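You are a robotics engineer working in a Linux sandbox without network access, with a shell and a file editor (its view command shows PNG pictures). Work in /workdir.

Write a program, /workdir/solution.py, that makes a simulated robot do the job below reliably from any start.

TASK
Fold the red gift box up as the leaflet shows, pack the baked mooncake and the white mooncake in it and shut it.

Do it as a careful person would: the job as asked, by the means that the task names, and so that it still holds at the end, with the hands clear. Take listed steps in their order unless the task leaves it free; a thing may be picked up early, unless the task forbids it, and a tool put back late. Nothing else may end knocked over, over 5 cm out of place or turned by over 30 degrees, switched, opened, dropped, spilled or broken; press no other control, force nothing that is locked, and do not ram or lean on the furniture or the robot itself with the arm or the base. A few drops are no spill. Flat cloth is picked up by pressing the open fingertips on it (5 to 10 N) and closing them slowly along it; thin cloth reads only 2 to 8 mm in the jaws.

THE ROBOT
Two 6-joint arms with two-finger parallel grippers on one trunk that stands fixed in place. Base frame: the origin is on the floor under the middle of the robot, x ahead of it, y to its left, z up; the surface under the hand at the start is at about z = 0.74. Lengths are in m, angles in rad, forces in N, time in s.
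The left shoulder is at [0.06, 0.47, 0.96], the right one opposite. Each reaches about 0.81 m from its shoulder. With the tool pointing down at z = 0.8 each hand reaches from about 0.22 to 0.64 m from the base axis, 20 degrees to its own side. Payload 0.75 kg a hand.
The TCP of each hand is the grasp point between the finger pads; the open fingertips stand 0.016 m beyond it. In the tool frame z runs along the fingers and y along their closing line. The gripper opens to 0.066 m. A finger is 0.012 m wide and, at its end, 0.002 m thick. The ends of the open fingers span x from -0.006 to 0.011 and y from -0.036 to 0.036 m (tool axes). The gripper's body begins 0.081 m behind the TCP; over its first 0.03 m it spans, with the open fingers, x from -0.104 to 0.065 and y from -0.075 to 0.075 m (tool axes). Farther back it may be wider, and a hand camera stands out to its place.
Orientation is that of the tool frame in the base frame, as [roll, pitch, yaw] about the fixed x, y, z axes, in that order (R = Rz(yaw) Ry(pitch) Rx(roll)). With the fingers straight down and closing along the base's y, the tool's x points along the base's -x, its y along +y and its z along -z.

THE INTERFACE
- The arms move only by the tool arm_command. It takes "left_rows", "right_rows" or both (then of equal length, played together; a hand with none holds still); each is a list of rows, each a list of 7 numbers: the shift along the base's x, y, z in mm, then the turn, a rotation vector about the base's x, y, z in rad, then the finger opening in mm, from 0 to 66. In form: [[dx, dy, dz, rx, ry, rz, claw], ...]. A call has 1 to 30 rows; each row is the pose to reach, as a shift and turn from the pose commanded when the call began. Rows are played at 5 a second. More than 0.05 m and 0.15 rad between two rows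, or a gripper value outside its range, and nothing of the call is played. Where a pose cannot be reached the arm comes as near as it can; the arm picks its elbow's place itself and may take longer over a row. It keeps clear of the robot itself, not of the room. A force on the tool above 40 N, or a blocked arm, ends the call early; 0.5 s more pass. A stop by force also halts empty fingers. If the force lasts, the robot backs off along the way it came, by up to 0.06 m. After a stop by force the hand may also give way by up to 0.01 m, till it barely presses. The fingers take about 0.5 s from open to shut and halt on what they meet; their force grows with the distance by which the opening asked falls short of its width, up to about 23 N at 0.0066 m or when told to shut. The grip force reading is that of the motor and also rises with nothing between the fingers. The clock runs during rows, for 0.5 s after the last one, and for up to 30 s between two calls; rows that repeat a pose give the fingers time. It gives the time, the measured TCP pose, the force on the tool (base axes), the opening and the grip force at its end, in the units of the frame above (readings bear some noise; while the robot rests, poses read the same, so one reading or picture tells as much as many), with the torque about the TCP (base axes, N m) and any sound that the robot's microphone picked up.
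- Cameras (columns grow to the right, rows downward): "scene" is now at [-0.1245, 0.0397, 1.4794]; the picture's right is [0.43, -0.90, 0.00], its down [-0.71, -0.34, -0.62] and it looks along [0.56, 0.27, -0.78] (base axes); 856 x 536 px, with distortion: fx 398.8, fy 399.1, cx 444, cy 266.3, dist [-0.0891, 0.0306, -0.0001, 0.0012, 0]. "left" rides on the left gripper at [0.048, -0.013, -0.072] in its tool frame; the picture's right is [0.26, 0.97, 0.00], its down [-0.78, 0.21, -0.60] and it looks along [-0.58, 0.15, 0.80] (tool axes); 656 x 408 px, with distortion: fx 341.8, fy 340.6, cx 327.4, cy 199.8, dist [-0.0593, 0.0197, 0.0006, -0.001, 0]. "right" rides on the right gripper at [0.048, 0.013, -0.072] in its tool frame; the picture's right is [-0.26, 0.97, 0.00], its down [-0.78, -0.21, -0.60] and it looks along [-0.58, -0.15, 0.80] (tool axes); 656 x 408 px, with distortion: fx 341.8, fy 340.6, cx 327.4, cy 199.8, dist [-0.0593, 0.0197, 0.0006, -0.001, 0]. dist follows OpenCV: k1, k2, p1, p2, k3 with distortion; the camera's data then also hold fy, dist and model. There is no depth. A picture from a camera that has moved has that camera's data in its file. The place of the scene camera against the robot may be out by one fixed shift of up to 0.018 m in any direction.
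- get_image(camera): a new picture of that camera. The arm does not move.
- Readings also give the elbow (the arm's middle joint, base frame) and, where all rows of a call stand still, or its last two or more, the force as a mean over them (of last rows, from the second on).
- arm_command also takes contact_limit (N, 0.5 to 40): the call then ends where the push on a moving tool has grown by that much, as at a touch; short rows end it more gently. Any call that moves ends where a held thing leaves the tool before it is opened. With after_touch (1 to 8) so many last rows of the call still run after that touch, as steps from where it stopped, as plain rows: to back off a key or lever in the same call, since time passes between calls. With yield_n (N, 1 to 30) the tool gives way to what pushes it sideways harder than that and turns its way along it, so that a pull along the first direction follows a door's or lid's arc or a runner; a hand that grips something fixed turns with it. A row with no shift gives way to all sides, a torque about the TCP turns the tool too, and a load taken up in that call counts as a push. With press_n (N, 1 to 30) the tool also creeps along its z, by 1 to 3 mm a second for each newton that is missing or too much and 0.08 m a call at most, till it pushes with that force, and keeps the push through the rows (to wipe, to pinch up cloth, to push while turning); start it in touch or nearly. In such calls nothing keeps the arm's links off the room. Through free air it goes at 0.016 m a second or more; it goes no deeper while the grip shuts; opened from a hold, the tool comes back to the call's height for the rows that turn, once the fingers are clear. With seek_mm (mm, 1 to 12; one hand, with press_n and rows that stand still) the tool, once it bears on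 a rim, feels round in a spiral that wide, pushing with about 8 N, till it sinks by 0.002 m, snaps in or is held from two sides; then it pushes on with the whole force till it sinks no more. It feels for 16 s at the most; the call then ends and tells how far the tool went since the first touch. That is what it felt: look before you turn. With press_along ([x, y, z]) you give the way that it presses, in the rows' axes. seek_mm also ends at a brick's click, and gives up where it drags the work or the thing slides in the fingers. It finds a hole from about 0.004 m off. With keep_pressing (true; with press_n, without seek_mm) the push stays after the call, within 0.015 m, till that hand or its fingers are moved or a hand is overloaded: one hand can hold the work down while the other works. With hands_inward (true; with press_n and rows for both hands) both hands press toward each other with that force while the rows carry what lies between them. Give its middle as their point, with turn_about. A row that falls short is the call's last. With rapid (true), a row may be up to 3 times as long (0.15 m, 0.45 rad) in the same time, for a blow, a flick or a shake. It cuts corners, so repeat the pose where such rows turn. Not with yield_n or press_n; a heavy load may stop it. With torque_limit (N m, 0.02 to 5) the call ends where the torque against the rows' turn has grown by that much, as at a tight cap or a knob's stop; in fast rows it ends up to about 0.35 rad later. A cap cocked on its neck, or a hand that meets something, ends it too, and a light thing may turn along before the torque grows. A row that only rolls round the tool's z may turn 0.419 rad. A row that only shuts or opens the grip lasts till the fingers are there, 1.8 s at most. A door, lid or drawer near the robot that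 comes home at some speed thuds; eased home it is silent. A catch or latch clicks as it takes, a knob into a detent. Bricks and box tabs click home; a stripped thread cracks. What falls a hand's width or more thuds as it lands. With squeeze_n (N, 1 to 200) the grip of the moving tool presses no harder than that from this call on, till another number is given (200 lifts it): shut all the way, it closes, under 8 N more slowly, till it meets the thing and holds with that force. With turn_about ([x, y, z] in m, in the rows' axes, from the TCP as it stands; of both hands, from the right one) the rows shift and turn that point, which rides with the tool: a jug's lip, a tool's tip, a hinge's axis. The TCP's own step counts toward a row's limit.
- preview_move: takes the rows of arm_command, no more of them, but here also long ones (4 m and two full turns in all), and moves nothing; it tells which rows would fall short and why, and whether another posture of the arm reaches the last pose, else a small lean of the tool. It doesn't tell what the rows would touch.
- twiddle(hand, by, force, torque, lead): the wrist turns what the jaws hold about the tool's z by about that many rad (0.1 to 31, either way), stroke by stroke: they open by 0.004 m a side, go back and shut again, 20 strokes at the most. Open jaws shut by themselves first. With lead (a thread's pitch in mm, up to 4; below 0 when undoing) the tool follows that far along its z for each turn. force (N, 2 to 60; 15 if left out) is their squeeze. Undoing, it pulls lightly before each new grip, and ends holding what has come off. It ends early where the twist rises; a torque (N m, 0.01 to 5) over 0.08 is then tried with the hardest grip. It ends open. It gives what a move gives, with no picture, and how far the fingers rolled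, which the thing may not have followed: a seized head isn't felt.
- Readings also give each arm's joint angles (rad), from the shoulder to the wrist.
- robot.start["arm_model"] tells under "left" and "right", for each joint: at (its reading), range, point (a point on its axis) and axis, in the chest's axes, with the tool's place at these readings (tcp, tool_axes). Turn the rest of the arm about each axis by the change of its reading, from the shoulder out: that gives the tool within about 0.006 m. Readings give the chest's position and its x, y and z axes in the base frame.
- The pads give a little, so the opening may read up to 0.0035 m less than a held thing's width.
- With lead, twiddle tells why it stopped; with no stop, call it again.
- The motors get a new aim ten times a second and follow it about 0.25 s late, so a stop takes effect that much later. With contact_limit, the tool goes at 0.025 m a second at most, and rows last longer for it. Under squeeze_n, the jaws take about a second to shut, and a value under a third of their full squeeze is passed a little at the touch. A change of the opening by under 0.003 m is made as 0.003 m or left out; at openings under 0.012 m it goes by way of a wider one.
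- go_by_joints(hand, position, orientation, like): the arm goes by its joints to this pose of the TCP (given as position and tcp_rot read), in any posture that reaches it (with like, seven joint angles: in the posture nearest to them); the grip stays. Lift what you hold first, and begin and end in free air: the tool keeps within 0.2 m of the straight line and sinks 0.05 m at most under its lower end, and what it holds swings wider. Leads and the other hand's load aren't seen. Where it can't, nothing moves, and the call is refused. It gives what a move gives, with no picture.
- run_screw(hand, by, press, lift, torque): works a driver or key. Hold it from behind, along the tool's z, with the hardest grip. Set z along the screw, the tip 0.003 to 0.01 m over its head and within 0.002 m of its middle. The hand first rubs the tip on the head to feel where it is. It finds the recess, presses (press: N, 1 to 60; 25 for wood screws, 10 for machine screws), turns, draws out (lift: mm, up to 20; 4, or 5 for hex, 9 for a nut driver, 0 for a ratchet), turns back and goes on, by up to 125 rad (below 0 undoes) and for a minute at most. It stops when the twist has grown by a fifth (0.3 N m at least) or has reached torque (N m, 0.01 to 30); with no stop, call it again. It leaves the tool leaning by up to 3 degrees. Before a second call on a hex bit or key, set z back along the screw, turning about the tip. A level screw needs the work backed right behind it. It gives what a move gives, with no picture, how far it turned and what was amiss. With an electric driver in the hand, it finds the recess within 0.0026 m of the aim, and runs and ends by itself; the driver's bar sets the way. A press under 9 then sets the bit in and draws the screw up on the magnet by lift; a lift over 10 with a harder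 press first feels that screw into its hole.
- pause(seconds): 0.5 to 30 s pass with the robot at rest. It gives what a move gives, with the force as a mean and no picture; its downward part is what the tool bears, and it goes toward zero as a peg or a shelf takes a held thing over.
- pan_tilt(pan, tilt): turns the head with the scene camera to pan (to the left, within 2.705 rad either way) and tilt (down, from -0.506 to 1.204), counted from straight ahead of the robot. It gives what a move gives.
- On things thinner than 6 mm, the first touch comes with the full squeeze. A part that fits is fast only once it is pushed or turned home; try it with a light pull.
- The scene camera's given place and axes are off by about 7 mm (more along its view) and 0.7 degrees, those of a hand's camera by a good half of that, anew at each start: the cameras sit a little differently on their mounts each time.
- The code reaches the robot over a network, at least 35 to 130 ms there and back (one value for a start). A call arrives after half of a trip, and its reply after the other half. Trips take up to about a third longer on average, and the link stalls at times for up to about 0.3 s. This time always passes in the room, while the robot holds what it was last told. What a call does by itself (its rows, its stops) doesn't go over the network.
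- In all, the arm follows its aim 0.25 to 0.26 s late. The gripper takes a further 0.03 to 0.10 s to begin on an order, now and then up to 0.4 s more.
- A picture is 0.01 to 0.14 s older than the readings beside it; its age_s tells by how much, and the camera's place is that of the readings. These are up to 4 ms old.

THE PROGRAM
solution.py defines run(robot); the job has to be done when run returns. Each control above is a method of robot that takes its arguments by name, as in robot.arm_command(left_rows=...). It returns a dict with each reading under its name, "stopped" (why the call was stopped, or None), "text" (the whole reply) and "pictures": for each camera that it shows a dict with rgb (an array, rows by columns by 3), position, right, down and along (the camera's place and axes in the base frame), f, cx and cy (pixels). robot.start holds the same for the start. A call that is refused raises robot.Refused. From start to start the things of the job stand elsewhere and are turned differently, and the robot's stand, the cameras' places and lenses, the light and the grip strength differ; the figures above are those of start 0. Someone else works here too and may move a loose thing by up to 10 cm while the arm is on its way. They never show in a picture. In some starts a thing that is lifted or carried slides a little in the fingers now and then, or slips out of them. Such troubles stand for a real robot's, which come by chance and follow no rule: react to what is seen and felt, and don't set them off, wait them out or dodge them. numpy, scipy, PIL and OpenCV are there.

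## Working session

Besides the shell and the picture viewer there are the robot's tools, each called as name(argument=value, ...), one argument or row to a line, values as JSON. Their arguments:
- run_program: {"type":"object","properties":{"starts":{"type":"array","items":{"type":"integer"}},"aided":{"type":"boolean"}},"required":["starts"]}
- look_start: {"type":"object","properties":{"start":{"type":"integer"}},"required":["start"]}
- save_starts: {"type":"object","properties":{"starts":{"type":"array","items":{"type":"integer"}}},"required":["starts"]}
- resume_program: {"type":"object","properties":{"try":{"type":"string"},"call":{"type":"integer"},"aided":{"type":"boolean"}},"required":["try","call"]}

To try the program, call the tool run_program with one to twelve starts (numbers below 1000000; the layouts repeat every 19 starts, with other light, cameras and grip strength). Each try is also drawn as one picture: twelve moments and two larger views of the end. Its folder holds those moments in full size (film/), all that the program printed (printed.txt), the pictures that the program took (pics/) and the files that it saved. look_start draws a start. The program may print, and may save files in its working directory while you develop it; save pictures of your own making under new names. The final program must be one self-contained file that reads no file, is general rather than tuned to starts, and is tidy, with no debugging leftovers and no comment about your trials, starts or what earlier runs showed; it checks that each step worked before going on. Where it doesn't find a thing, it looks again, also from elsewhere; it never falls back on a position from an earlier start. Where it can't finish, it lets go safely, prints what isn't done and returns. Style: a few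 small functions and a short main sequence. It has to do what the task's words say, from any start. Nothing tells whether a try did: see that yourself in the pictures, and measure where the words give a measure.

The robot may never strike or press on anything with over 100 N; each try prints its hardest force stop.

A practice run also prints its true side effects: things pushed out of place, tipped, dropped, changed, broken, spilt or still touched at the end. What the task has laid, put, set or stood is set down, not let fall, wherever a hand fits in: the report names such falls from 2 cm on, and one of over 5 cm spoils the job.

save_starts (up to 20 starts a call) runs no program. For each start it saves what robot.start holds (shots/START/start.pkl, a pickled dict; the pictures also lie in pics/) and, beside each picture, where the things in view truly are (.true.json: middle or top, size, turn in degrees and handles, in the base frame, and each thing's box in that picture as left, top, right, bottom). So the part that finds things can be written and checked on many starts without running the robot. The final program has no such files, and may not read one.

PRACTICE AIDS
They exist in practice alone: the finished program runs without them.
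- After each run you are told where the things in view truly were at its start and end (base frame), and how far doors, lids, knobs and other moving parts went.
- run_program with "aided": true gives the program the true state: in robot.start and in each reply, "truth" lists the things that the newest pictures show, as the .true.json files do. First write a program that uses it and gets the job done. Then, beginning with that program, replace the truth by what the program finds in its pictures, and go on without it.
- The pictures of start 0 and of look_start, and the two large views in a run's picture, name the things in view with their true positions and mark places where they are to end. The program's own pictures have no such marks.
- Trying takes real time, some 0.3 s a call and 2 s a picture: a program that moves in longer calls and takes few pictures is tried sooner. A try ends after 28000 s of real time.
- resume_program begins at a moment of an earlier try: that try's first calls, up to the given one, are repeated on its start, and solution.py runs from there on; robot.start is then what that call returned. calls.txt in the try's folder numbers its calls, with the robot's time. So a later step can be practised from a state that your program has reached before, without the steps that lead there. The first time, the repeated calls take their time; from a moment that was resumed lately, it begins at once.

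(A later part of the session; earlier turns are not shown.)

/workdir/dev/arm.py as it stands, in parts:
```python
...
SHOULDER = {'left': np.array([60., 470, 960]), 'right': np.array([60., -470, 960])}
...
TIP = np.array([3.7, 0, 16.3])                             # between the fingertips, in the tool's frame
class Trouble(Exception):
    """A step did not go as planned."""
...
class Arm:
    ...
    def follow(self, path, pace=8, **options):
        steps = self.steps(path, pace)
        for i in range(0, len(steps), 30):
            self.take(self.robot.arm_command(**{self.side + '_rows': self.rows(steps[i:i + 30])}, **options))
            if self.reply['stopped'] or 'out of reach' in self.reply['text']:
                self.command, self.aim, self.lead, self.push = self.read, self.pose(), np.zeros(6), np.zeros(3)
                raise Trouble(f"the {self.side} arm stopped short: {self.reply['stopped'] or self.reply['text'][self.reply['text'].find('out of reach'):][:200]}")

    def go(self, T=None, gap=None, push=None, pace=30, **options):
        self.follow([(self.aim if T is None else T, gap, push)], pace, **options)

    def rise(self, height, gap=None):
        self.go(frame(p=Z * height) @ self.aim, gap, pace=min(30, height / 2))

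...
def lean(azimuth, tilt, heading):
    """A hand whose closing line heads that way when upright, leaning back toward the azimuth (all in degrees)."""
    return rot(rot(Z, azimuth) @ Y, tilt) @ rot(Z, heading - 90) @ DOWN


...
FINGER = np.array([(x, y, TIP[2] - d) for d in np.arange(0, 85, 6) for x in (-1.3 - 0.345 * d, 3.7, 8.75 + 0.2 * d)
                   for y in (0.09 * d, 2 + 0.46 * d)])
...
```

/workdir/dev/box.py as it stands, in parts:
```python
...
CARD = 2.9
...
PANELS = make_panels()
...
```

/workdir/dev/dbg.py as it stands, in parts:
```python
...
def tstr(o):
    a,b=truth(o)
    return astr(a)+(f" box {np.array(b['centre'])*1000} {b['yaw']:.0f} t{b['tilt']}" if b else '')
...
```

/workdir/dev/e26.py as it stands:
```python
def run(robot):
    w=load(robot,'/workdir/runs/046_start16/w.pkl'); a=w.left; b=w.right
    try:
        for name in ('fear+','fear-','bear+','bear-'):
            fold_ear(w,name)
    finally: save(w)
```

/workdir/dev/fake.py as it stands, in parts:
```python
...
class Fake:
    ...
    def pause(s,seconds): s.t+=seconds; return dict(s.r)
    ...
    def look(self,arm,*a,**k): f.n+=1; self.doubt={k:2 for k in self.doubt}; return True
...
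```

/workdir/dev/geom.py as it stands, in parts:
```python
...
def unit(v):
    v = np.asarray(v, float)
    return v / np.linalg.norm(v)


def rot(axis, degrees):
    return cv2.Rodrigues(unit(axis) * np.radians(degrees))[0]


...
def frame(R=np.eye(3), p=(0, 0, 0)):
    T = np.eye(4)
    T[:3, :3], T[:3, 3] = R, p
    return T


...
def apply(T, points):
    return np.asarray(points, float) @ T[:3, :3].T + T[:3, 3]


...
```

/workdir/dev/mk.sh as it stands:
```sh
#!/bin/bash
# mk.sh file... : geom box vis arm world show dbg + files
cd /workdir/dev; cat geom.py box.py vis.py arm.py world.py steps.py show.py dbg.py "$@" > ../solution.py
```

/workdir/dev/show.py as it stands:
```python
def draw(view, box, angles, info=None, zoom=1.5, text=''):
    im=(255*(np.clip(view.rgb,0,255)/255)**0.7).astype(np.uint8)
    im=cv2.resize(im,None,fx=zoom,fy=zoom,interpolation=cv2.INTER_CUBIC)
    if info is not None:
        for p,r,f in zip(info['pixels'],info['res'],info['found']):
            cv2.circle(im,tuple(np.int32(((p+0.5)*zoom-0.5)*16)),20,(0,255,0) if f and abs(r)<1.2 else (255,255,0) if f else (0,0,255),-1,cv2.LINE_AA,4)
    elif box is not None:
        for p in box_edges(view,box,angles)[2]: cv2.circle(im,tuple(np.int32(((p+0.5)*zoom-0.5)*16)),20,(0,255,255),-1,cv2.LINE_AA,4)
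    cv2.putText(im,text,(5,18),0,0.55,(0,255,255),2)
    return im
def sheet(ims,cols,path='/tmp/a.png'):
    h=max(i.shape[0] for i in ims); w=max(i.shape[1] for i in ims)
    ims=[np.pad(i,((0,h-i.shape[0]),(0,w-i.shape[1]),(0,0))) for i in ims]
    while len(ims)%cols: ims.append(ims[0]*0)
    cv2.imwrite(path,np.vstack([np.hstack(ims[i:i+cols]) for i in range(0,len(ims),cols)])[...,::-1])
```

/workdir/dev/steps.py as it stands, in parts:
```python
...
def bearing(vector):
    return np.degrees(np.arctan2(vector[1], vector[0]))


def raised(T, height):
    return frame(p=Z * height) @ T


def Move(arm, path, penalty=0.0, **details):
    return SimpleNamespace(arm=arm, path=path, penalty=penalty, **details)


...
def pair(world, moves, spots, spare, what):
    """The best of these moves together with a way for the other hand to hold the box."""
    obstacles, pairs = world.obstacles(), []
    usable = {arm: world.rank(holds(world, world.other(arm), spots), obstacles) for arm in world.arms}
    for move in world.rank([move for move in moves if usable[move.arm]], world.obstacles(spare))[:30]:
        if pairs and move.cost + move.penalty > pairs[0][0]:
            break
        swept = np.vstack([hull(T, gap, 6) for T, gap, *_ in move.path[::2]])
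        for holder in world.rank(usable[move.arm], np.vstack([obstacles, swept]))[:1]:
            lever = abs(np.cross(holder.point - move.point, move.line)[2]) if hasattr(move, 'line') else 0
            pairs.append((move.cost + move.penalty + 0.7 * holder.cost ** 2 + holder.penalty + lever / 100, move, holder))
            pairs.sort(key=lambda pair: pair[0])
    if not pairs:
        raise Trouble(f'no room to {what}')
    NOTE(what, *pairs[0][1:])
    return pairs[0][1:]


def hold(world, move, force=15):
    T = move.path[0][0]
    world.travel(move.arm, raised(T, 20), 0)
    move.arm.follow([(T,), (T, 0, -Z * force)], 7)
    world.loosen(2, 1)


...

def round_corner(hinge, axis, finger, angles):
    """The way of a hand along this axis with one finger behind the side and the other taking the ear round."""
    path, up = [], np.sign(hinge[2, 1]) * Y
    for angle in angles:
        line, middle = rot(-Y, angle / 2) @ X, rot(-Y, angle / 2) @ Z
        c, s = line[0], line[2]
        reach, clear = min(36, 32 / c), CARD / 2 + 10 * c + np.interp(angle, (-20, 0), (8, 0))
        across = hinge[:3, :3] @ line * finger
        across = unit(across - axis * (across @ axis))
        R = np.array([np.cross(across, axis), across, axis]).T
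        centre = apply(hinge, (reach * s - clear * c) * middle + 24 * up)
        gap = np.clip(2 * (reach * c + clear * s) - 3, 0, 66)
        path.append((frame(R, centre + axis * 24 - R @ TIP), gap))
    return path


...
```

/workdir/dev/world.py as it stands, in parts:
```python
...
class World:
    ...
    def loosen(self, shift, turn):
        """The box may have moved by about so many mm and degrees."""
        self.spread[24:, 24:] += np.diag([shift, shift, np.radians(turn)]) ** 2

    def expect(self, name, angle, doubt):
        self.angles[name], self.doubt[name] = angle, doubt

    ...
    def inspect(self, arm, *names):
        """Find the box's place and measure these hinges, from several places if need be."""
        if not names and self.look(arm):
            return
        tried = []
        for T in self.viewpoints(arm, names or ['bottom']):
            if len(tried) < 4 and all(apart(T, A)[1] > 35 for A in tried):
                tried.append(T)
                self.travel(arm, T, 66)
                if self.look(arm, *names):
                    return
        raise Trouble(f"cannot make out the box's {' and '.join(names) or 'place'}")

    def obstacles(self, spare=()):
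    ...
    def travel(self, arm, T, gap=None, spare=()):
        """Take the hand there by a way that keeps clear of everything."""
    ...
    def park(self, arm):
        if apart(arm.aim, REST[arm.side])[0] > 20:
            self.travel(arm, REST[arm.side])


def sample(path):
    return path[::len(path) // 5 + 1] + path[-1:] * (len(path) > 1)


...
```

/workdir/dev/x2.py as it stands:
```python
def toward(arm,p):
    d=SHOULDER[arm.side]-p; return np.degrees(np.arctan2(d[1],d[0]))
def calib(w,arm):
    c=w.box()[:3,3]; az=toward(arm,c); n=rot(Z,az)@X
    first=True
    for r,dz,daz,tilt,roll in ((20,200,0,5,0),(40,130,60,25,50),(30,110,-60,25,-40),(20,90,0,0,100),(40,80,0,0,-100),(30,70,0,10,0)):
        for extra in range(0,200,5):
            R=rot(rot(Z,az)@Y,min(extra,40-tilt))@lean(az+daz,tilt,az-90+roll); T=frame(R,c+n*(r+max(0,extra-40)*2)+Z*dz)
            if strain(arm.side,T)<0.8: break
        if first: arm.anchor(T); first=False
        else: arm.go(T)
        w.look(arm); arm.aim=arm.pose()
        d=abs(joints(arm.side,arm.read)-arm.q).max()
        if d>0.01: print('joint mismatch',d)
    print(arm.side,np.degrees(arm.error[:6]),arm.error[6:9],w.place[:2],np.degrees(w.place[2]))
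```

resume_program(
  try="046_start16",
  call=355,
  aided=true,
)

```text
start 16: the program crashed; ended at 474 s after 25 calls; force stops 0; side effects: gift box front is still touched; picture: runs/047_start16/film.png
truly, at the start (base frame, m): red gift box middle [0.441, 0.205, 0.741], turned -12.0 degrees; baked mooncake middle [0.414, -0.09, 0.755], turned -27.0 degrees; red gift box inside top [0.441, 0.207, 0.743], turned -12.0 degrees; white mooncake middle [0.461, -0.22, 0.755], turned -89.0 degrees; red gift box left front ear middle [0.32, 0.152, 0.741], turned to -0.0 degrees (shut 90.0, open 0.0); red gift box left side middle [0.336, 0.228, 0.741], turned to -0.0 degrees (shut 90.0, open 0.0); red gift box front wall middle [0.425, 0.13, 0.741], turned to -0.0 degrees (shut 90.0, open 0.0); red gift box wall top middle [0.419, 0.102, 0.741], turned to -0.0 degrees (shut 90.0, open 0.0); red gift box inner wall middle [0.413, 0.074, 0.741], turned to -0.0 degrees (shut 90.0, open 0.0); red gift box left back ear middle [0.353, 0.303, 0.741], turned to 0.0 degrees (shut 90.0, open 0.0); red gift box back wall middle [0.457, 0.281, 0.741], turned to -0.0 degrees (shut 90.0, open 0.0); red gift box left lid wing middle [0.381, 0.373, 0.741], turned to 0.0 degrees (shut 90.0, open 0.0); red gift box right front ear middle [0.529, 0.107, 0.741], turned to -0.0 degrees (shut 90.0, open 0.0); red gift box right side middle [0.546, 0.183, 0.741], turned to -0.0 degrees (shut 90.0, open 0.0); red gift box lid middle [0.473, 0.351, 0.741], turned to -0.0 degrees (shut 90.0, open 0.0); red gift box right back ear middle [0.562, 0.258, 0.741], turned to 0.0 degrees (shut 90.0, open 0.0)
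truly, at the end (base frame, m): red gift box middle [0.368, 0.146, 0.742], turned 14.0 degrees; baked mooncake middle [0.414, -0.09, 0.755], turned -27.0 degrees; red gift box inside top [0.367, 0.148, 0.743], turned 14.0 degrees; white mooncake middle [0.461, -0.22, 0.755], turned -89.0 degrees; red gift box left front ear middle [0.302, 0.05, 0.766], turned to -1.1 degrees (shut 90.0, open 0.0); red gift box front wall middle [0.386, 0.071, 0.741], turned to -0.0 degrees (shut 90.0, open 0.0); red gift box wall top middle [0.393, 0.043, 0.741], turned to 0.2 degrees (shut 90.0, open 0.0); red gift box inner wall middle [0.4, 0.016, 0.742], turned to 0.4 degrees (shut 90.0, open 0.0); red gift box left side middle [0.284, 0.126, 0.767], turned to 79.6 degrees (shut 90.0, open 0.0); red gift box right front ear middle [0.47, 0.092, 0.767], turned to 0.8 degrees (shut 90.0, open 0.0); red gift box right side middle [0.452, 0.167, 0.767], turned to 78.4 degrees (shut 90.0, open 0.0); red gift box left back ear middle [0.265, 0.2, 0.766], turned to -1.2 degrees (shut 90.0, open 0.0); red gift box back wall middle [0.349, 0.221, 0.742], turned to -0.0 degrees (shut 90.0, open 0.0); red gift box right back ear middle [0.434, 0.242, 0.766], turned to -1.0 degrees (shut 90.0, open 0.0); red gift box lid middle [0.332, 0.291, 0.742], turned to -0.0 degrees (shut 90.0, open 0.0); red gift box left lid wing middle [0.24, 0.271, 0.742], turned to 0.1 degrees (shut 90.0, open 0.0)
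truly, parts that move: red gift box left front ear turns from 90 (shut) to 0 (open) degrees: -0 at the start, -2.3 to 0.2 on the way, -1.1 at the end; red gift box left side turns from 90 (shut) to 0 (open) degrees: -0 at the start, -0 to 135.6 on the way, 79.6 at the end; red gift box front wall turns from 90 (shut) to 0 (open) degrees: -0 at the start, -3.6 to -0 on the way, -0 at the end; red gift box wall top turns from 90 (shut) to 0 (open) degrees: -0 at the start, -0 to 2.1 on the way, 0.2 at the end; red gift box inner wall turns from 90 (shut) to 0 (open) degrees: -0 at the start, -0 to 0.5 on the way, 0.4 at the end; red gift box left back ear turns from 90 (shut) to 0 (open) degrees: 0 at the start, -2.3 to 0.2 on the way, -1.2 at the end; red gift box back wall turns from 90 (shut) to 0 (open) degrees: -0 at the start, -0 to 1.2 on the way, -0 at the end; red gift box left lid wing turns from 90 (shut) to 0 (open) degrees: 0 at the start, 0 to 0.1 on the way, 0.1 at the end
  plan fold the fear+ | l cost 0.68 tilt 10 az 108 cam -171 | r cost 0.52 tilt 30 az -94 cam 86
    11 61.4 0 fear+=4 side+=84 side-=80 box [393. 132. 742.] 1 t0
    45 64.5 1 fear+=11 side+=102 side-=80 box [393. 132. 742.] 1 t0
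    79 64.2 0 fear+=11 front=-4 side+=113 side-=80 top=2 box [381. 140. 743.] 7 t1
    114 49.1 0 fear+=10 front=-3 side+=113 side-=80 top=2 box [368. 147. 742.] 14 t1
    148 25.2 0 side+=100 side-=80 box [367. 147. 741.] 14 t0
    165 13.3 0 side+=89 side-=80 box [367. 147. 741.] 14 t0
look 2 l n 31 share 0.13 step [-1.6 -3.2 -2.7] [ 0.  -0.4  0.5] fear+=118 side+=86 side-=79
look 3 l n 10 share 0.07 step [-2.2  1.7  1.1] [-0.  -0.4  0.4] fear+=-2 side+=87 side-=80
look 4 l n 32 share 0.15 step [-5.6  1.8  0.8] [-0.1 -0.7  0.9] fear+=2 side+=78 side-=80
look 5 l n 37 share 0.12 step [ 3.7 -1.5 -1.3] [-0.   0.4 -0.6] fear+=72 side+=89 side-=81
Traceback (most recent call last):
  File "solution.py", line 1011, in run
    fold_ear(w,name)
    ~~~~~~~~^^^^^^^^
  File "solution.py", line 931, in fold_ear
    world.inspect(arm, name)
    ~~~~~~~~~~~~~^^^^^^^^^^^
  File "solution.py", line 645, in inspect
    raise Trouble(f"cannot make out the box's {' and '.join(names) or 'place'}")
<run_path>.Trouble: cannot make out the box's fear+
```

```bash
cd /workdir/dev; python3 - <<'E'
s=open('steps.py').read()
a=s.index("def round_corner(")
s=s[:a]+'''def straddle(hinge, axis, finger, angle, inside, clear):
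    """The pose and opening with one finger behind an ear at this angle and the other inside or outside its side."""
    axis, turn, up = hinge[:3, :3].T @ axis, rot(-Y, angle), np.sign(hinge[2, 1]) * Y
    faces = [(turn @ X * (40 if inside else 36), -turn @ Z, 0, finger),
             (-16 * X, Z, clear, -finger) if inside else (-X * np.interp(angle, (30, 100), (22, 34)), -Z, clear, -finger)]
    tips = [point + 10 * normal for point, normal, _, _ in faces]
    for _ in range(4):
        across = tips[0] - tips[1] - axis * ((tips[0] - tips[1]) @ axis)
        gap, across = min(np.linalg.norm(across), 66), unit(across) * finger
        R = np.array([np.cross(across, axis), across, axis]).T
        T = frame(R, np.mean(tips, 0) - R @ TIP)
        for tip, (point, normal, room, side) in zip(tips, faces):
            points = apply(T, (FINGER + Y * gap / 2) * (1, side, 1))
            tip += normal * (CARD / 2 + room - ((points[points @ up < 27] - point) @ normal).min())
    return hinge @ T, gap


def round_corner(hinge, how, start, end, inside):
    angles = np.linspace(start - 15, end, int((end - start) / 9) + 3)
    return [straddle(hinge, *how, angle, inside, np.interp(angle, (start - 15, start + (5 if inside else 60)), (6, 0)))
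            for angle in angles]


def turn_ear(world, arm, name, how, end, inside):
    path = round_corner(world.hinge(name), how, world.angles[name], end, inside)
    (T, gap), rest = path[0], 0.56 * (end - 9)
    world.travel(arm, raised(T, 45), gap)
    arm.go(T, pace=12)
    for i in range(0,len(path),3):
        arm.follow(path[i:i+3], 6, squeeze_n=10)
        print('   ',i,len(path),round(arm.opening,1),round(arm.reply[arm.side+'_gripper_force']),tstr(arm.reply))
    world.robot.pause(seconds=2)
    arm.follow(round_corner(world.hinge(name), how, rest, end, inside)[::-1], 12, squeeze_n=200)
    arm.rise(45, 66)
    world.expect(name, rest, 6)
    world.expect(PANELS[name][0], world.angles[PANELS[name][0]], 4)
    world.loosen(2, 1)


def fold_ear(world, name):
    """Bend an ear in against a finger inside its side, then pinch it flat to the side, so that it stays turned in."""
    x, y = np.sign(PANELS[name][1]) * (-1, 1)
    spots = [(40 * x, 20 * y), (40 * x, -20 * y), (0, -30 * y), (45 * x, 62 * y)]
    for _ in range(4):
        hinge, moves = world.hinge(name), []
        for arm, finger, turn, tilt in product(world.arms, (1, -1), (-50, 0, 50), (0, 10, 18, 26)):
            how = lean(bearing(SHOULDER[arm.side] - hinge[:3, 3]) + turn, tilt, 0)[:, 2], finger
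            path = [straddle(hinge, *how, *stage, 0) for stage in ((-15, 1), (45, 1), (100, 1), (35, 0), (165, 0))]
            moves.append(Move(arm, path, 4 * (1 - abs(how[0] @ hinge[:3, 1])), how=how))
        move, holder = pair(world, moves, spots, [name, PANELS[name][0]], 'fold the ' + name)
        arm = move.arm
        world.park(arm)
        hold(world, holder, 15)
        world.travel(arm, raised(move.path[0][0], 55), 66)
        world.look(arm)
        if world.angles[name] < 40:
            turn_ear(world, arm, name, move.how, 100, True)
            world.look(arm)
            print(name,'seen %.1f'%world.angles[name],tstr(arm.reply))
        turn_ear(world, arm, name, move.how, 165, False)
        world.inspect(arm, name)
        holder.arm.rise(40)
        print(name,'seen %.1f'%world.angles[name],tstr(arm.reply))
        if world.angles[name] > 72:
            return
    raise Trouble(f'the {name} does not stay in')
'''
s=s.replace("for T, gap, *_ in move.path[::2]])","for T, gap, *_ in move.path[::len(move.path) // 8 + 1]])")
open('steps.py','w').write(s)
s=open('world.py').read()
s=s.replace('''                if self.look(arm, *names):
                    return
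''','''                if self.look(arm, *names):
                    return
                self.loosen(8, 4)
''')
s=s.replace("return path[::len(path) // 5 + 1] + path[-1:] * (len(path) > 1)","return path[::len(path) // 6 + 1] + path[-1:] * (len(path) > 5)")
open('world.py','w').write(s)
E
./mk.sh x2.py e26.py; python3 fake.py | cut -c1-150 | head -40
```

```text
  plan fold the fear+ | l cost 0.66 tilt 10 az 88 cam -146 | r cost 0.68 tilt 40 az -94 cam 86
    0 14 59.2 0 
    3 14 58.2 0 
    6 14 51.5 0 
    9 14 41.5 0 
    12 14 35.7 0 
fear+ seen 51.0 
    0 15 66.0 0 
    3 15 66.0 0 
    6 15 55.7 0 
    9 15 36.2 0 
    12 15 17.0 0 
fear+ seen 87.4 
  plan fold the fear- | r cost 0.57 tilt 26 az -115 cam 146 | l cost 0.17 tilt 15 az 90 cam -90
    0 14 56.8 0 
    3 14 51.1 0 
    6 14 44.3 0 
    9 14 35.0 0 
    12 14 25.8 0 
fear- seen 51.0 
    0 15 62.2 0 
    3 15 59.6 0 
    6 15 48.5 0 
    9 15 31.5 0 
    12 15 13.4 0 
fear- seen 87.4 
  plan fold the bear+ | l cost 0.28 tilt 10 az 96 cam 149 | r cost 0.99 tilt 40 az -96 cam 84
    0 14 60.4 0 
    3 14 57.0 0 
    6 14 48.9 0 
    9 14 37.9 0 
    12 14 33.0 0 
bear+ seen 51.0 
    0 15 66.0 0 
    3 15 62.7 0 
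    6 15 52.5 0 
    9 15 36.5 0 
    12 15 17.8 0 
bear+ seen 87.4 
  plan fold the bear- | l cost 0.33 tilt 10 az -180 cam -146 | r cost 0.99 tilt 40 az -96 cam 84
```

```bash
cd /workdir; ls; ls dev; wc -l dev/*.py; cat dev/mk.sh
```

```text
dev
pics
runs
shots
solution.py
start0
arm.py
base0.py
base1.py
base2.py
box.py
dbg.py
e1.py
e10.py
e11.py
e12.py
e13.py
e14.py
e15.py
e16.py
e17.py
e18.py
e19.py
e2.py
e20.py
e21.py
e22.py
e23.py
e24.py
e25.py
e26.py
e3.py
e4.py
e5.py
e6.py
e7.py
e8.py
e9.py
fake.py
fitlag.py
geo.py
geom.py
k.py
kin.py
looks.py
mk.sh
mont.py
old
plot.py
show.py
steps.py
trueposes.json
util.py
vis.py
world.py
x1.py
x2.py
   192 dev/arm.py
    31 dev/base0.py
    45 dev/base1.py
    46 dev/base2.py
   112 dev/box.py
    40 dev/dbg.py
    18 dev/e1.py
    22 dev/e10.py
    25 dev/e11.py
     2 dev/e12.py
    24 dev/e13.py
    20 dev/e14.py
    30 dev/e15.py
    24 dev/e16.py
    22 dev/e17.py
    18 dev/e18.py
    44 dev/e19.py
    21 dev/e2.py
    21 dev/e20.py
    16 dev/e21.py
    28 dev/e22.py
    22 dev/e23.py
     6 dev/e24.py
    28 dev/e25.py
     6 dev/e26.py
    26 dev/e3.py
    18 dev/e4.py
     9 dev/e5.py
    30 dev/e6.py
    30 dev/e7.py
    33 dev/e8.py
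    35 dev/e9.py
    39 dev/fake.py
    31 dev/fitlag.py
    28 dev/geo.py
    46 dev/geom.py
    25 dev/k.py
    18 dev/kin.py
     8 dev/looks.py
    14 dev/mont.py
    19 dev/plot.py
    15 dev/show.py
   243 dev/steps.py
    16 dev/util.py
   187 dev/vis.py
   173 dev/world.py
    47 dev/x1.py
    15 dev/x2.py
  1968 total
#!/bin/bash
# mk.sh file... : geom box vis arm world show dbg + files
cd /workdir/dev; cat geom.py box.py vis.py arm.py world.py steps.py show.py dbg.py "$@" > ../solution.py
```

```bash
cd /workdir; cat dev/geom.py dev/box.py dev/arm.py
```

```text
from itertools import product
from types import SimpleNamespace

import cv2
import numpy as np
import scipy.linalg
from scipy.spatial import cKDTree
from scipy.spatial.transform import Rotation

X, Y, Z = np.eye(3)
TABLE = 740.0                      # all lengths are in mm


def unit(v):
    v = np.asarray(v, float)
    return v / np.linalg.norm(v)


def rot(axis, degrees):
    return cv2.Rodrigues(unit(axis) * np.radians(degrees))[0]


def rotvec(R):
    return Rotation.from_matrix(R).as_rotvec()


def frame(R=np.eye(3), p=(0, 0, 0)):
    T = np.eye(4)
    T[:3, :3], T[:3, 3] = R, p
    return T


def about(point, R):
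    return frame(R, point - R @ point)


def nudge(point, step):
    """A shift step[:3] with a turn step[3:] about the point."""
    return frame(p=step[:3]) @ about(point, cv2.Rodrigues(np.array(step[3:], float))[0])


def apply(T, points):
    return np.asarray(points, float) @ T[:3, :3].T + T[:3, 3]


inv = np.linalg.inv

# ---------------------------------------------------------------- the box
# Box frame: origin on the table under the middle of the bottom, y toward the lid.
CARD = 2.9


def mirrored(half):
    return half + [(-x, y) for x, y in reversed(half)]


def make_panels():
    """name: (parent, point on the hinge, direction away from the hinge, outline), lying flat."""
    panels = {
        'bottom': (None, (0, 0), (0, 1), mirrored([(81.5, -51.6), (81.5, 51.6)])),
        'front': ('bottom', (0, -51.6), (0, -1), mirrored([(82.7, -102.8), (82.7, -56), (81, -51.6)])),
        'top': ('front', (0, -102.8), (0, -1), mirrored([(78.5, -109.6), (78.5, -102.8)])),
        'inner': ('top', (0, -109.6), (0, -1), mirrored(
            [(27.5, -157.8), (30, -160.8), (60, -160.8), (62.5, -157.8), (76.2, -157.8), (78.5, -109.6)])),
        'back': ('bottom', (0, 51.6), (0, 1), mirrored([(80.9, 51.6), (80.9, 102.6)])),
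        'lid': ('back', (0, 102.6), (0, 1), mirrored([(76.9, 102.6), (76.9, 195.6)])),
        'flap': ('lid', (0, 195.6), (0, 1), mirrored([(71.5, 195.6), (60, 237.7)])),
    }
    for s, mark in ((1, '+'), (-1, '-')):
        for name, parent, hinge, away, outline in (
                ('side', 'bottom', (81.5, 0), (1, 0), [(81.5, -48.2), (132, -48.2), (132, 48.2), (81.5, 48.2)]),
                ('fear', 'side' + mark, (106, -48.2), (0, -1),
                 [(84.3, -48.2), (84.3, -107.3), (120, -107.3), (130.2, -87), (130.2, -48.2)]),
                ('bear', 'side' + mark, (106, 48.2), (0, 1),
                 [(130.2, 48.2), (130.2, 87), (119.5, 106.4), (84, 106.4), (84, 48.2)]),
                ('wing', 'lid', (76.9, 150), (1, 0),
                 [(76.9, 108.5), (84, 109.5), (92, 115), (101, 124), (108, 135), (119, 157), (119, 172), (76.9, 189.5)])):
            panels[name + mark] = (parent, (s * hinge[0], hinge[1]), (s * away[0], away[1]),
                                   [(s * x, y) for x, y in outline][::s])
    return panels


PANELS = make_panels()
SLOTS = [[(s * x, y) for x, y in ((26, -47.2), (26, -42.3), (63, -42.3), (63, -47.2))][::s] for s in (1, -1)]


def fold(angles):
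    """The frame of each panel in the box frame, at these hinge angles."""
    frames = {}
    for name, (parent, hinge, away, _) in PANELS.items():
        turn = rot(np.cross((*away, 0), Z), angles.get(name, 0))
        frames[name] = frames.get(parent, np.eye(4)) @ about(np.array((*hinge, CARD / 2)), turn)
    return frames


def family(names):
    """These panels and all that hang on them."""
    names = list(names)
    for name, (parent, *_) in PANELS.items():
        names += [name] * (parent in names)
    return names


def make_outline():
    """Points along all edges: panel, place, outward normal, and the crease on which each lies."""
    rows = []
    for name, (_, _, _, outline) in PANELS.items():
        for loop in [outline] + (SLOTS if name == 'bottom' else []):
            for a, b in zip(np.array(loop), np.roll(loop, -1, 0)):
                count = int(np.linalg.norm(b - a) / 3)
                normal = np.cross((*unit(b - a), 0), Z) if count else None
                for point in np.linspace(a, b, count + 2)[1:-1]:
                    crease = [n for n, (parent, hinge, away, _) in PANELS.items() if parent and name in (n, parent)
                              and abs(np.dot(point - hinge, away)) < 0.1]
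                    rows.append((name, (*point, CARD / 2), normal, crease[0] if crease else ''))
    return [np.array(column) for column in zip(*rows)]


def make_chart():
    """Which panel covers each square millimetre of the flat blank."""
    chart = np.full((500, 500), -1, np.int32)
    for i, (_, _, _, outline) in enumerate(PANELS.values()):
        cv2.fillPoly(chart, [np.int32(np.round(outline)) + 250], i)
    return chart


OUTLINE, CHART = make_outline(), make_chart()


def hidden(points, eye, frames):
    """Which of these points (box frame) lie behind a panel."""
    behind = np.zeros(len(points), bool)
    for i, T in enumerate(frames.values()):
        p, e = apply(inv(T), points) - Z * CARD / 2, apply(inv(T), eye) - Z * CARD / 2
        share = p[:, 2] / (p[:, 2] - e[2] + 1e-9)
        hit = np.clip(p + share[:, None] * (e - p) + 250.5, 0, 499).astype(int)
        behind |= (share > 0) & (share < 1) & (abs(p[:, 2]) > 0.2) & (CHART[hit[:, 1], hit[:, 0]] == i)
    return behind


def visible_edges(eye, angles):
    """The edge points seen from the eye: their panels, places and normals in the panels' own frames."""
    names, points, normals, creases = OUTLINE
    frames, points = fold(angles), points.copy()
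    keep = np.array([not c or angles.get(c, 0) > 40 for c in creases])
    for name, T in frames.items():
        sight = apply(inv(T), eye) - points[names == name]
        points[names == name, 2] += CARD / 2 * np.sign(sight[:, 2])
        keep[names == name] &= abs(sight[:, 2]) > 0.12 * np.linalg.norm(sight, axis=1)
    keep &= ~hidden(carry(frames, names, points), eye, frames)
    return names[keep], points[keep], normals[keep]


def carry(frames, names, points):
    placed = np.empty_like(points)
    for name, T in frames.items():
        placed[names == name] = apply(T, points[names == name])
    return placed

# ---------------------------------------------------------------- the arms
SHOULDER = {'left': np.array([60., 470, 960]), 'right': np.array([60., -470, 960])}
UPPER, FOREARM, HAND = np.array([59.55, 0, 300]), 300.0, 199.8
PLAY = np.array([4.8, 10.4, 7.8, 2, 2, 4]) / 1000          # rad that friction holds each joint back
GIVE = np.array([4, 2.6, 2.65, 11, 7, 20]) / 1000          # rad that it gives for each N m
DOWN = np.diag([-1., 1, -1])
TIP = np.array([3.7, 0, 16.3])                             # between the fingertips, in the tool's frame


class Trouble(Exception):
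    """A step did not go as planned."""


def spin(axis, angle):
    return cv2.Rodrigues(axis * angle)[0]


def chain(side, q):
    """The tool's frame, and a point on each joint's axis and that axis."""
    waist = spin(Z, q[0])
    upper = waist @ spin(Y, q[1])
    fore = upper @ spin(Y, q[2])
    rolled = fore @ spin(Z, q[3])
    tool = rolled @ spin(Y, q[4]) @ spin(Z, q[5])
    shoulder = SHOULDER[side]
    elbow = shoulder + upper @ UPPER
    wrist = elbow + fore[:, 2] * FOREARM
    return (frame(tool, wrist + tool[:, 2] * HAND), np.array([shoulder, shoulder, elbow, wrist, wrist, wrist]),
            np.array([Z, waist[:, 1], waist[:, 1], fore[:, 2], rolled[:, 1], tool[:, 2]]))


def joints(side, T):
    """The joint angles that put the tool there."""
    x, y, z = T[:3, 3] - T[:3, 2] * HAND - SHOULDER[side]
    upper, offset, out = np.linalg.norm(UPPER), np.arctan2(UPPER[0], UPPER[2]), np.hypot(x, y)
    bend = np.arccos(np.clip((out ** 2 + z ** 2 - upper ** 2 - FOREARM ** 2) / (2 * upper * FOREARM), -1, 1))
    q = [np.arctan2(y, x), np.arctan2(out, z) - np.arctan2(FOREARM * np.sin(bend), upper + FOREARM * np.cos(bend))
         - offset, bend + offset]
    M = (spin(Z, q[0]) @ spin(Y, q[1] + q[2])).T @ T[:3, :3]
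    return np.array(q + [np.arctan2(M[1, 2], M[0, 2]), np.arccos(np.clip(M[2, 2], -1, 1)), np.arctan2(M[2, 1], -M[2, 0])])


def strain(side, T):
    """How near this pose takes the arm to its limits; from 1 on it is out of bounds."""
    _, shoulder, elbow, roll, pitch, turn = np.degrees(joints(side, T))
    return max((95 - elbow) / 55, (elbow - 120) / 40, (shoulder - 30) / 36, (abs(roll) - 70) / 60,
               (45 - pitch) / 30, (pitch - 90) / 30, (abs(turn) - 120) / 45, 0)


def give(side, q, push):
    """How far the joints give under the arm's own weight and while the fingertips push with this force."""
    tool, points, axes = chain(side, q)
    torque = np.zeros(6)
    for force, place, count in ((-7.8 * Z, points[1:3].mean(0), 2), (-7.8 * Z, points[2:4].mean(0), 3),
                                (-8.8 * Z, apply(tool, (-10, 0, -110)), 6), (-push, apply(tool, TIP), 6)):
        torque[:count] += (axes * np.cross(place - points, force / 1000)).sum(1)[:count]
    return GIVE * torque


def between(side, A, B, share):
    """On the straight way from A to B, turned as the joints would turn it."""
    a, b = joints(side, A), joints(side, B)
    turn = rotvec(B[:3, :3] @ A[:3, :3].T)
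    direct = np.linalg.norm(turn) < 0.3 and abs(a - b).max() < 1
    R = spin(turn, share) @ A[:3, :3] if direct else chain(side, a + (b - a) * share)[0][:3, :3]
    return frame(R, A[:3, 3] + (B[:3, 3] - A[:3, 3]) * share)


def apart(A, B):
    """Distance and angle (degrees) between two frames."""
    return np.linalg.norm(A[:3, 3] - B[:3, 3]), np.degrees(np.linalg.norm(rotvec(A[:3, :3] @ B[:3, :3].T)))


def wrapped(angle):
    return (angle + np.pi) % (2 * np.pi) - np.pi


class Arm:
    """One arm, driven in true poses: its errors of reading, its sag and its friction are allowed for."""
    MIDDLE = np.array([400, 150, TABLE])

    def __init__(self, robot, side):
        self.robot, self.side = robot, side
        self.signs = np.array([-1, 1, 1, -1, 1, -1]) if side == 'left' else np.ones(6)
        self.error = np.zeros(12)          # of the six joints; shift and turn of the whole arm
        self.mount = None                  # the tool in the camera's frame
        self.take(robot.start)
        self.command, self.aim, self.gap = self.read, self.read, round(self.opening)
        self.lead, self.trim, self.push = np.zeros(6), np.zeros(3), np.zeros(3)

    def take(self, reply):
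        self.read = frame(Rotation.from_euler('xyz', reply[self.side + '_tcp_rot']).as_matrix(),
                          np.array(reply[self.side + '_position']) * 1000)
        self.q = np.delete(reply[self.side + '_joint angles'], 2) * self.signs
        self.q[:3] = joints(self.side, self.read)[:3]
        self.opening = reply[self.side + '_finger_gap'] * 1000
        self.reply = reply

    def pose(self, error=None):
        error = self.error if error is None else error
        return nudge(self.MIDDLE, error[6:]) @ chain(self.side, self.q + error[:6])[0]

    def motors(self, T):
        return joints(self.side, inv(nudge(self.MIDDLE, self.error[6:])) @ T) - self.error[:6]

    def anchor(self, T):
        """Go there by the joints, which also makes the commanded pose known."""
        q = self.motors(T)
        self.aim, self.lead, self.push = T, np.zeros(6), np.zeros(3)
        self.command = chain(self.side, q - give(self.side, q, self.push))[0]
        self.take(self.robot.go_by_joints(
            hand=self.side, position=(self.command[:3, 3] / 1000).tolist(), like=np.insert(q * self.signs, 2, 0).tolist(),
            orientation=Rotation.from_matrix(self.command[:3, :3]).as_euler('xyz').tolist()))

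    def rows(self, steps):
        """Rows for these (pose, opening, push) steps, which become the arm's aim."""
        start, before, rows = self.command, self.motors(self.aim), []
        for self.aim, self.gap, self.push in steps:
            q = self.motors(frame(p=self.trim) @ self.aim)
            self.lead = np.clip(self.lead + 10 * wrapped(self.motors(self.aim) - before), -PLAY, PLAY)
            before = self.motors(self.aim)
            self.command = chain(self.side, q + self.lead - give(self.side, q, self.push))[0]
            rows.append([*map(float, self.command[:3, 3] - start[:3, 3]),
                         *map(float, rotvec(self.command[:3, :3] @ start[:3, :3].T)), float(np.clip(self.gap, 0, 66))])
        return rows

    def steps(self, path, pace):
        """The waypoints (pose[, opening[, push]]) cut into steps of at most pace mm."""
        steps, (A, a, f) = [], (self.aim, self.gap, self.push)
        for B, b, g in ((*point, None, None)[:3] for point in path):
            b, g = a if b is None else b, np.zeros(3) if g is None else g
            turn = sum(apart(between(self.side, A, B, i / 4), between(self.side, A, B, (i + 1) / 4))[1] for i in range(4))
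            count = int(max(apart(A, B)[0] + np.linalg.norm(g - f), turn * max(pace / 6.5, 1.2), abs(b - a) / 2) / pace) + 1
            steps += [(between(self.side, A, B, s), a + (b - a) * s, f + (g - f) * s) for s in np.arange(1, count + 1) / count]
            A, a, f = B, b, g
        return steps

    def follow(self, path, pace=8, **options):
        steps = self.steps(path, pace)
        for i in range(0, len(steps), 30):
            self.take(self.robot.arm_command(**{self.side + '_rows': self.rows(steps[i:i + 30])}, **options))
            if self.reply['stopped'] or 'out of reach' in self.reply['text']:
                self.command, self.aim, self.lead, self.push = self.read, self.pose(), np.zeros(6), np.zeros(3)
                raise Trouble(f"the {self.side} arm stopped short: {self.reply['stopped'] or self.reply['text'][self.reply['text'].find('out of reach'):][:200]}")

    def go(self, T=None, gap=None, push=None, pace=30, **options):
        self.follow([(self.aim if T is None else T, gap, push)], pace, **options)

    def rise(self, height, gap=None):
        self.go(frame(p=Z * height) @ self.aim, gap, pace=min(30, height / 2))

    def settle(self, within=0.7):
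        """In free air: take out what is left between the aim and the pose."""
        for _ in range(4):
            aim, miss = self.aim, self.aim[:3, 3] - self.pose()[:3, 3]
            if not within < np.linalg.norm(miss) < 8:
                break
            self.trim = np.clip(self.trim + 0.4 * miss, -4, 4)
            self.aim = self.pose()
            self.go(aim)


def lean(azimuth, tilt, heading):
    """A hand whose closing line heads that way when upright, leaning back toward the azimuth (all in degrees)."""
    return rot(rot(Z, azimuth) @ Y, tilt) @ rot(Z, heading - 90) @ DOWN


def fingertip(R, point, finger=0, gap=0):
    """The pose with this finger's tip (+1, -1; 0: between both) over the point and its lowest corner at that height."""
    corners = [(x, s * (gap / 2 + y), 0) for x in (-5, 5) for y in (0, 2) for s in ((finger,) if finger else (1, -1))]
    offset = R @ (TIP + Y * finger * gap / 2)
    offset[2] = ((TIP + corners) @ R[2]).min()
    return frame(R, point - offset)


def block(*spans):
    """Points on a grid that fills these (from, to) spans."""
    axes = [np.linspace(a, b, int(abs(b - a) / 16) + 2) for a, b in spans]
    return np.stack(np.meshgrid(*axes), -1).reshape(-1, 3)


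BODY = np.vstack([block((-22, 22), (-75, 75), (-69, -100)), block((45, 65), (-25, 25), (-68, -100)),
                  block((-108, -22), (-22, 22), (-89, -124)), block((-30, 30), (-32, 32), (-115, -215))])
FINGER = np.array([(x, y, TIP[2] - d) for d in np.arange(0, 85, 6) for x in (-1.3 - 0.345 * d, 3.7, 8.75 + 0.2 * d)
                   for y in (0.09 * d, 2 + 0.46 * d)])


def hull(T, gap, pad=0):
    """Points on the hand; its body may be padded."""
    body = BODY + pad * np.sign(BODY - (0, 0, -100))
    return apply(T, np.vstack([body] + [(FINGER + Y * gap / 2) * (1, s, 1) for s in (1, -1)]))
```

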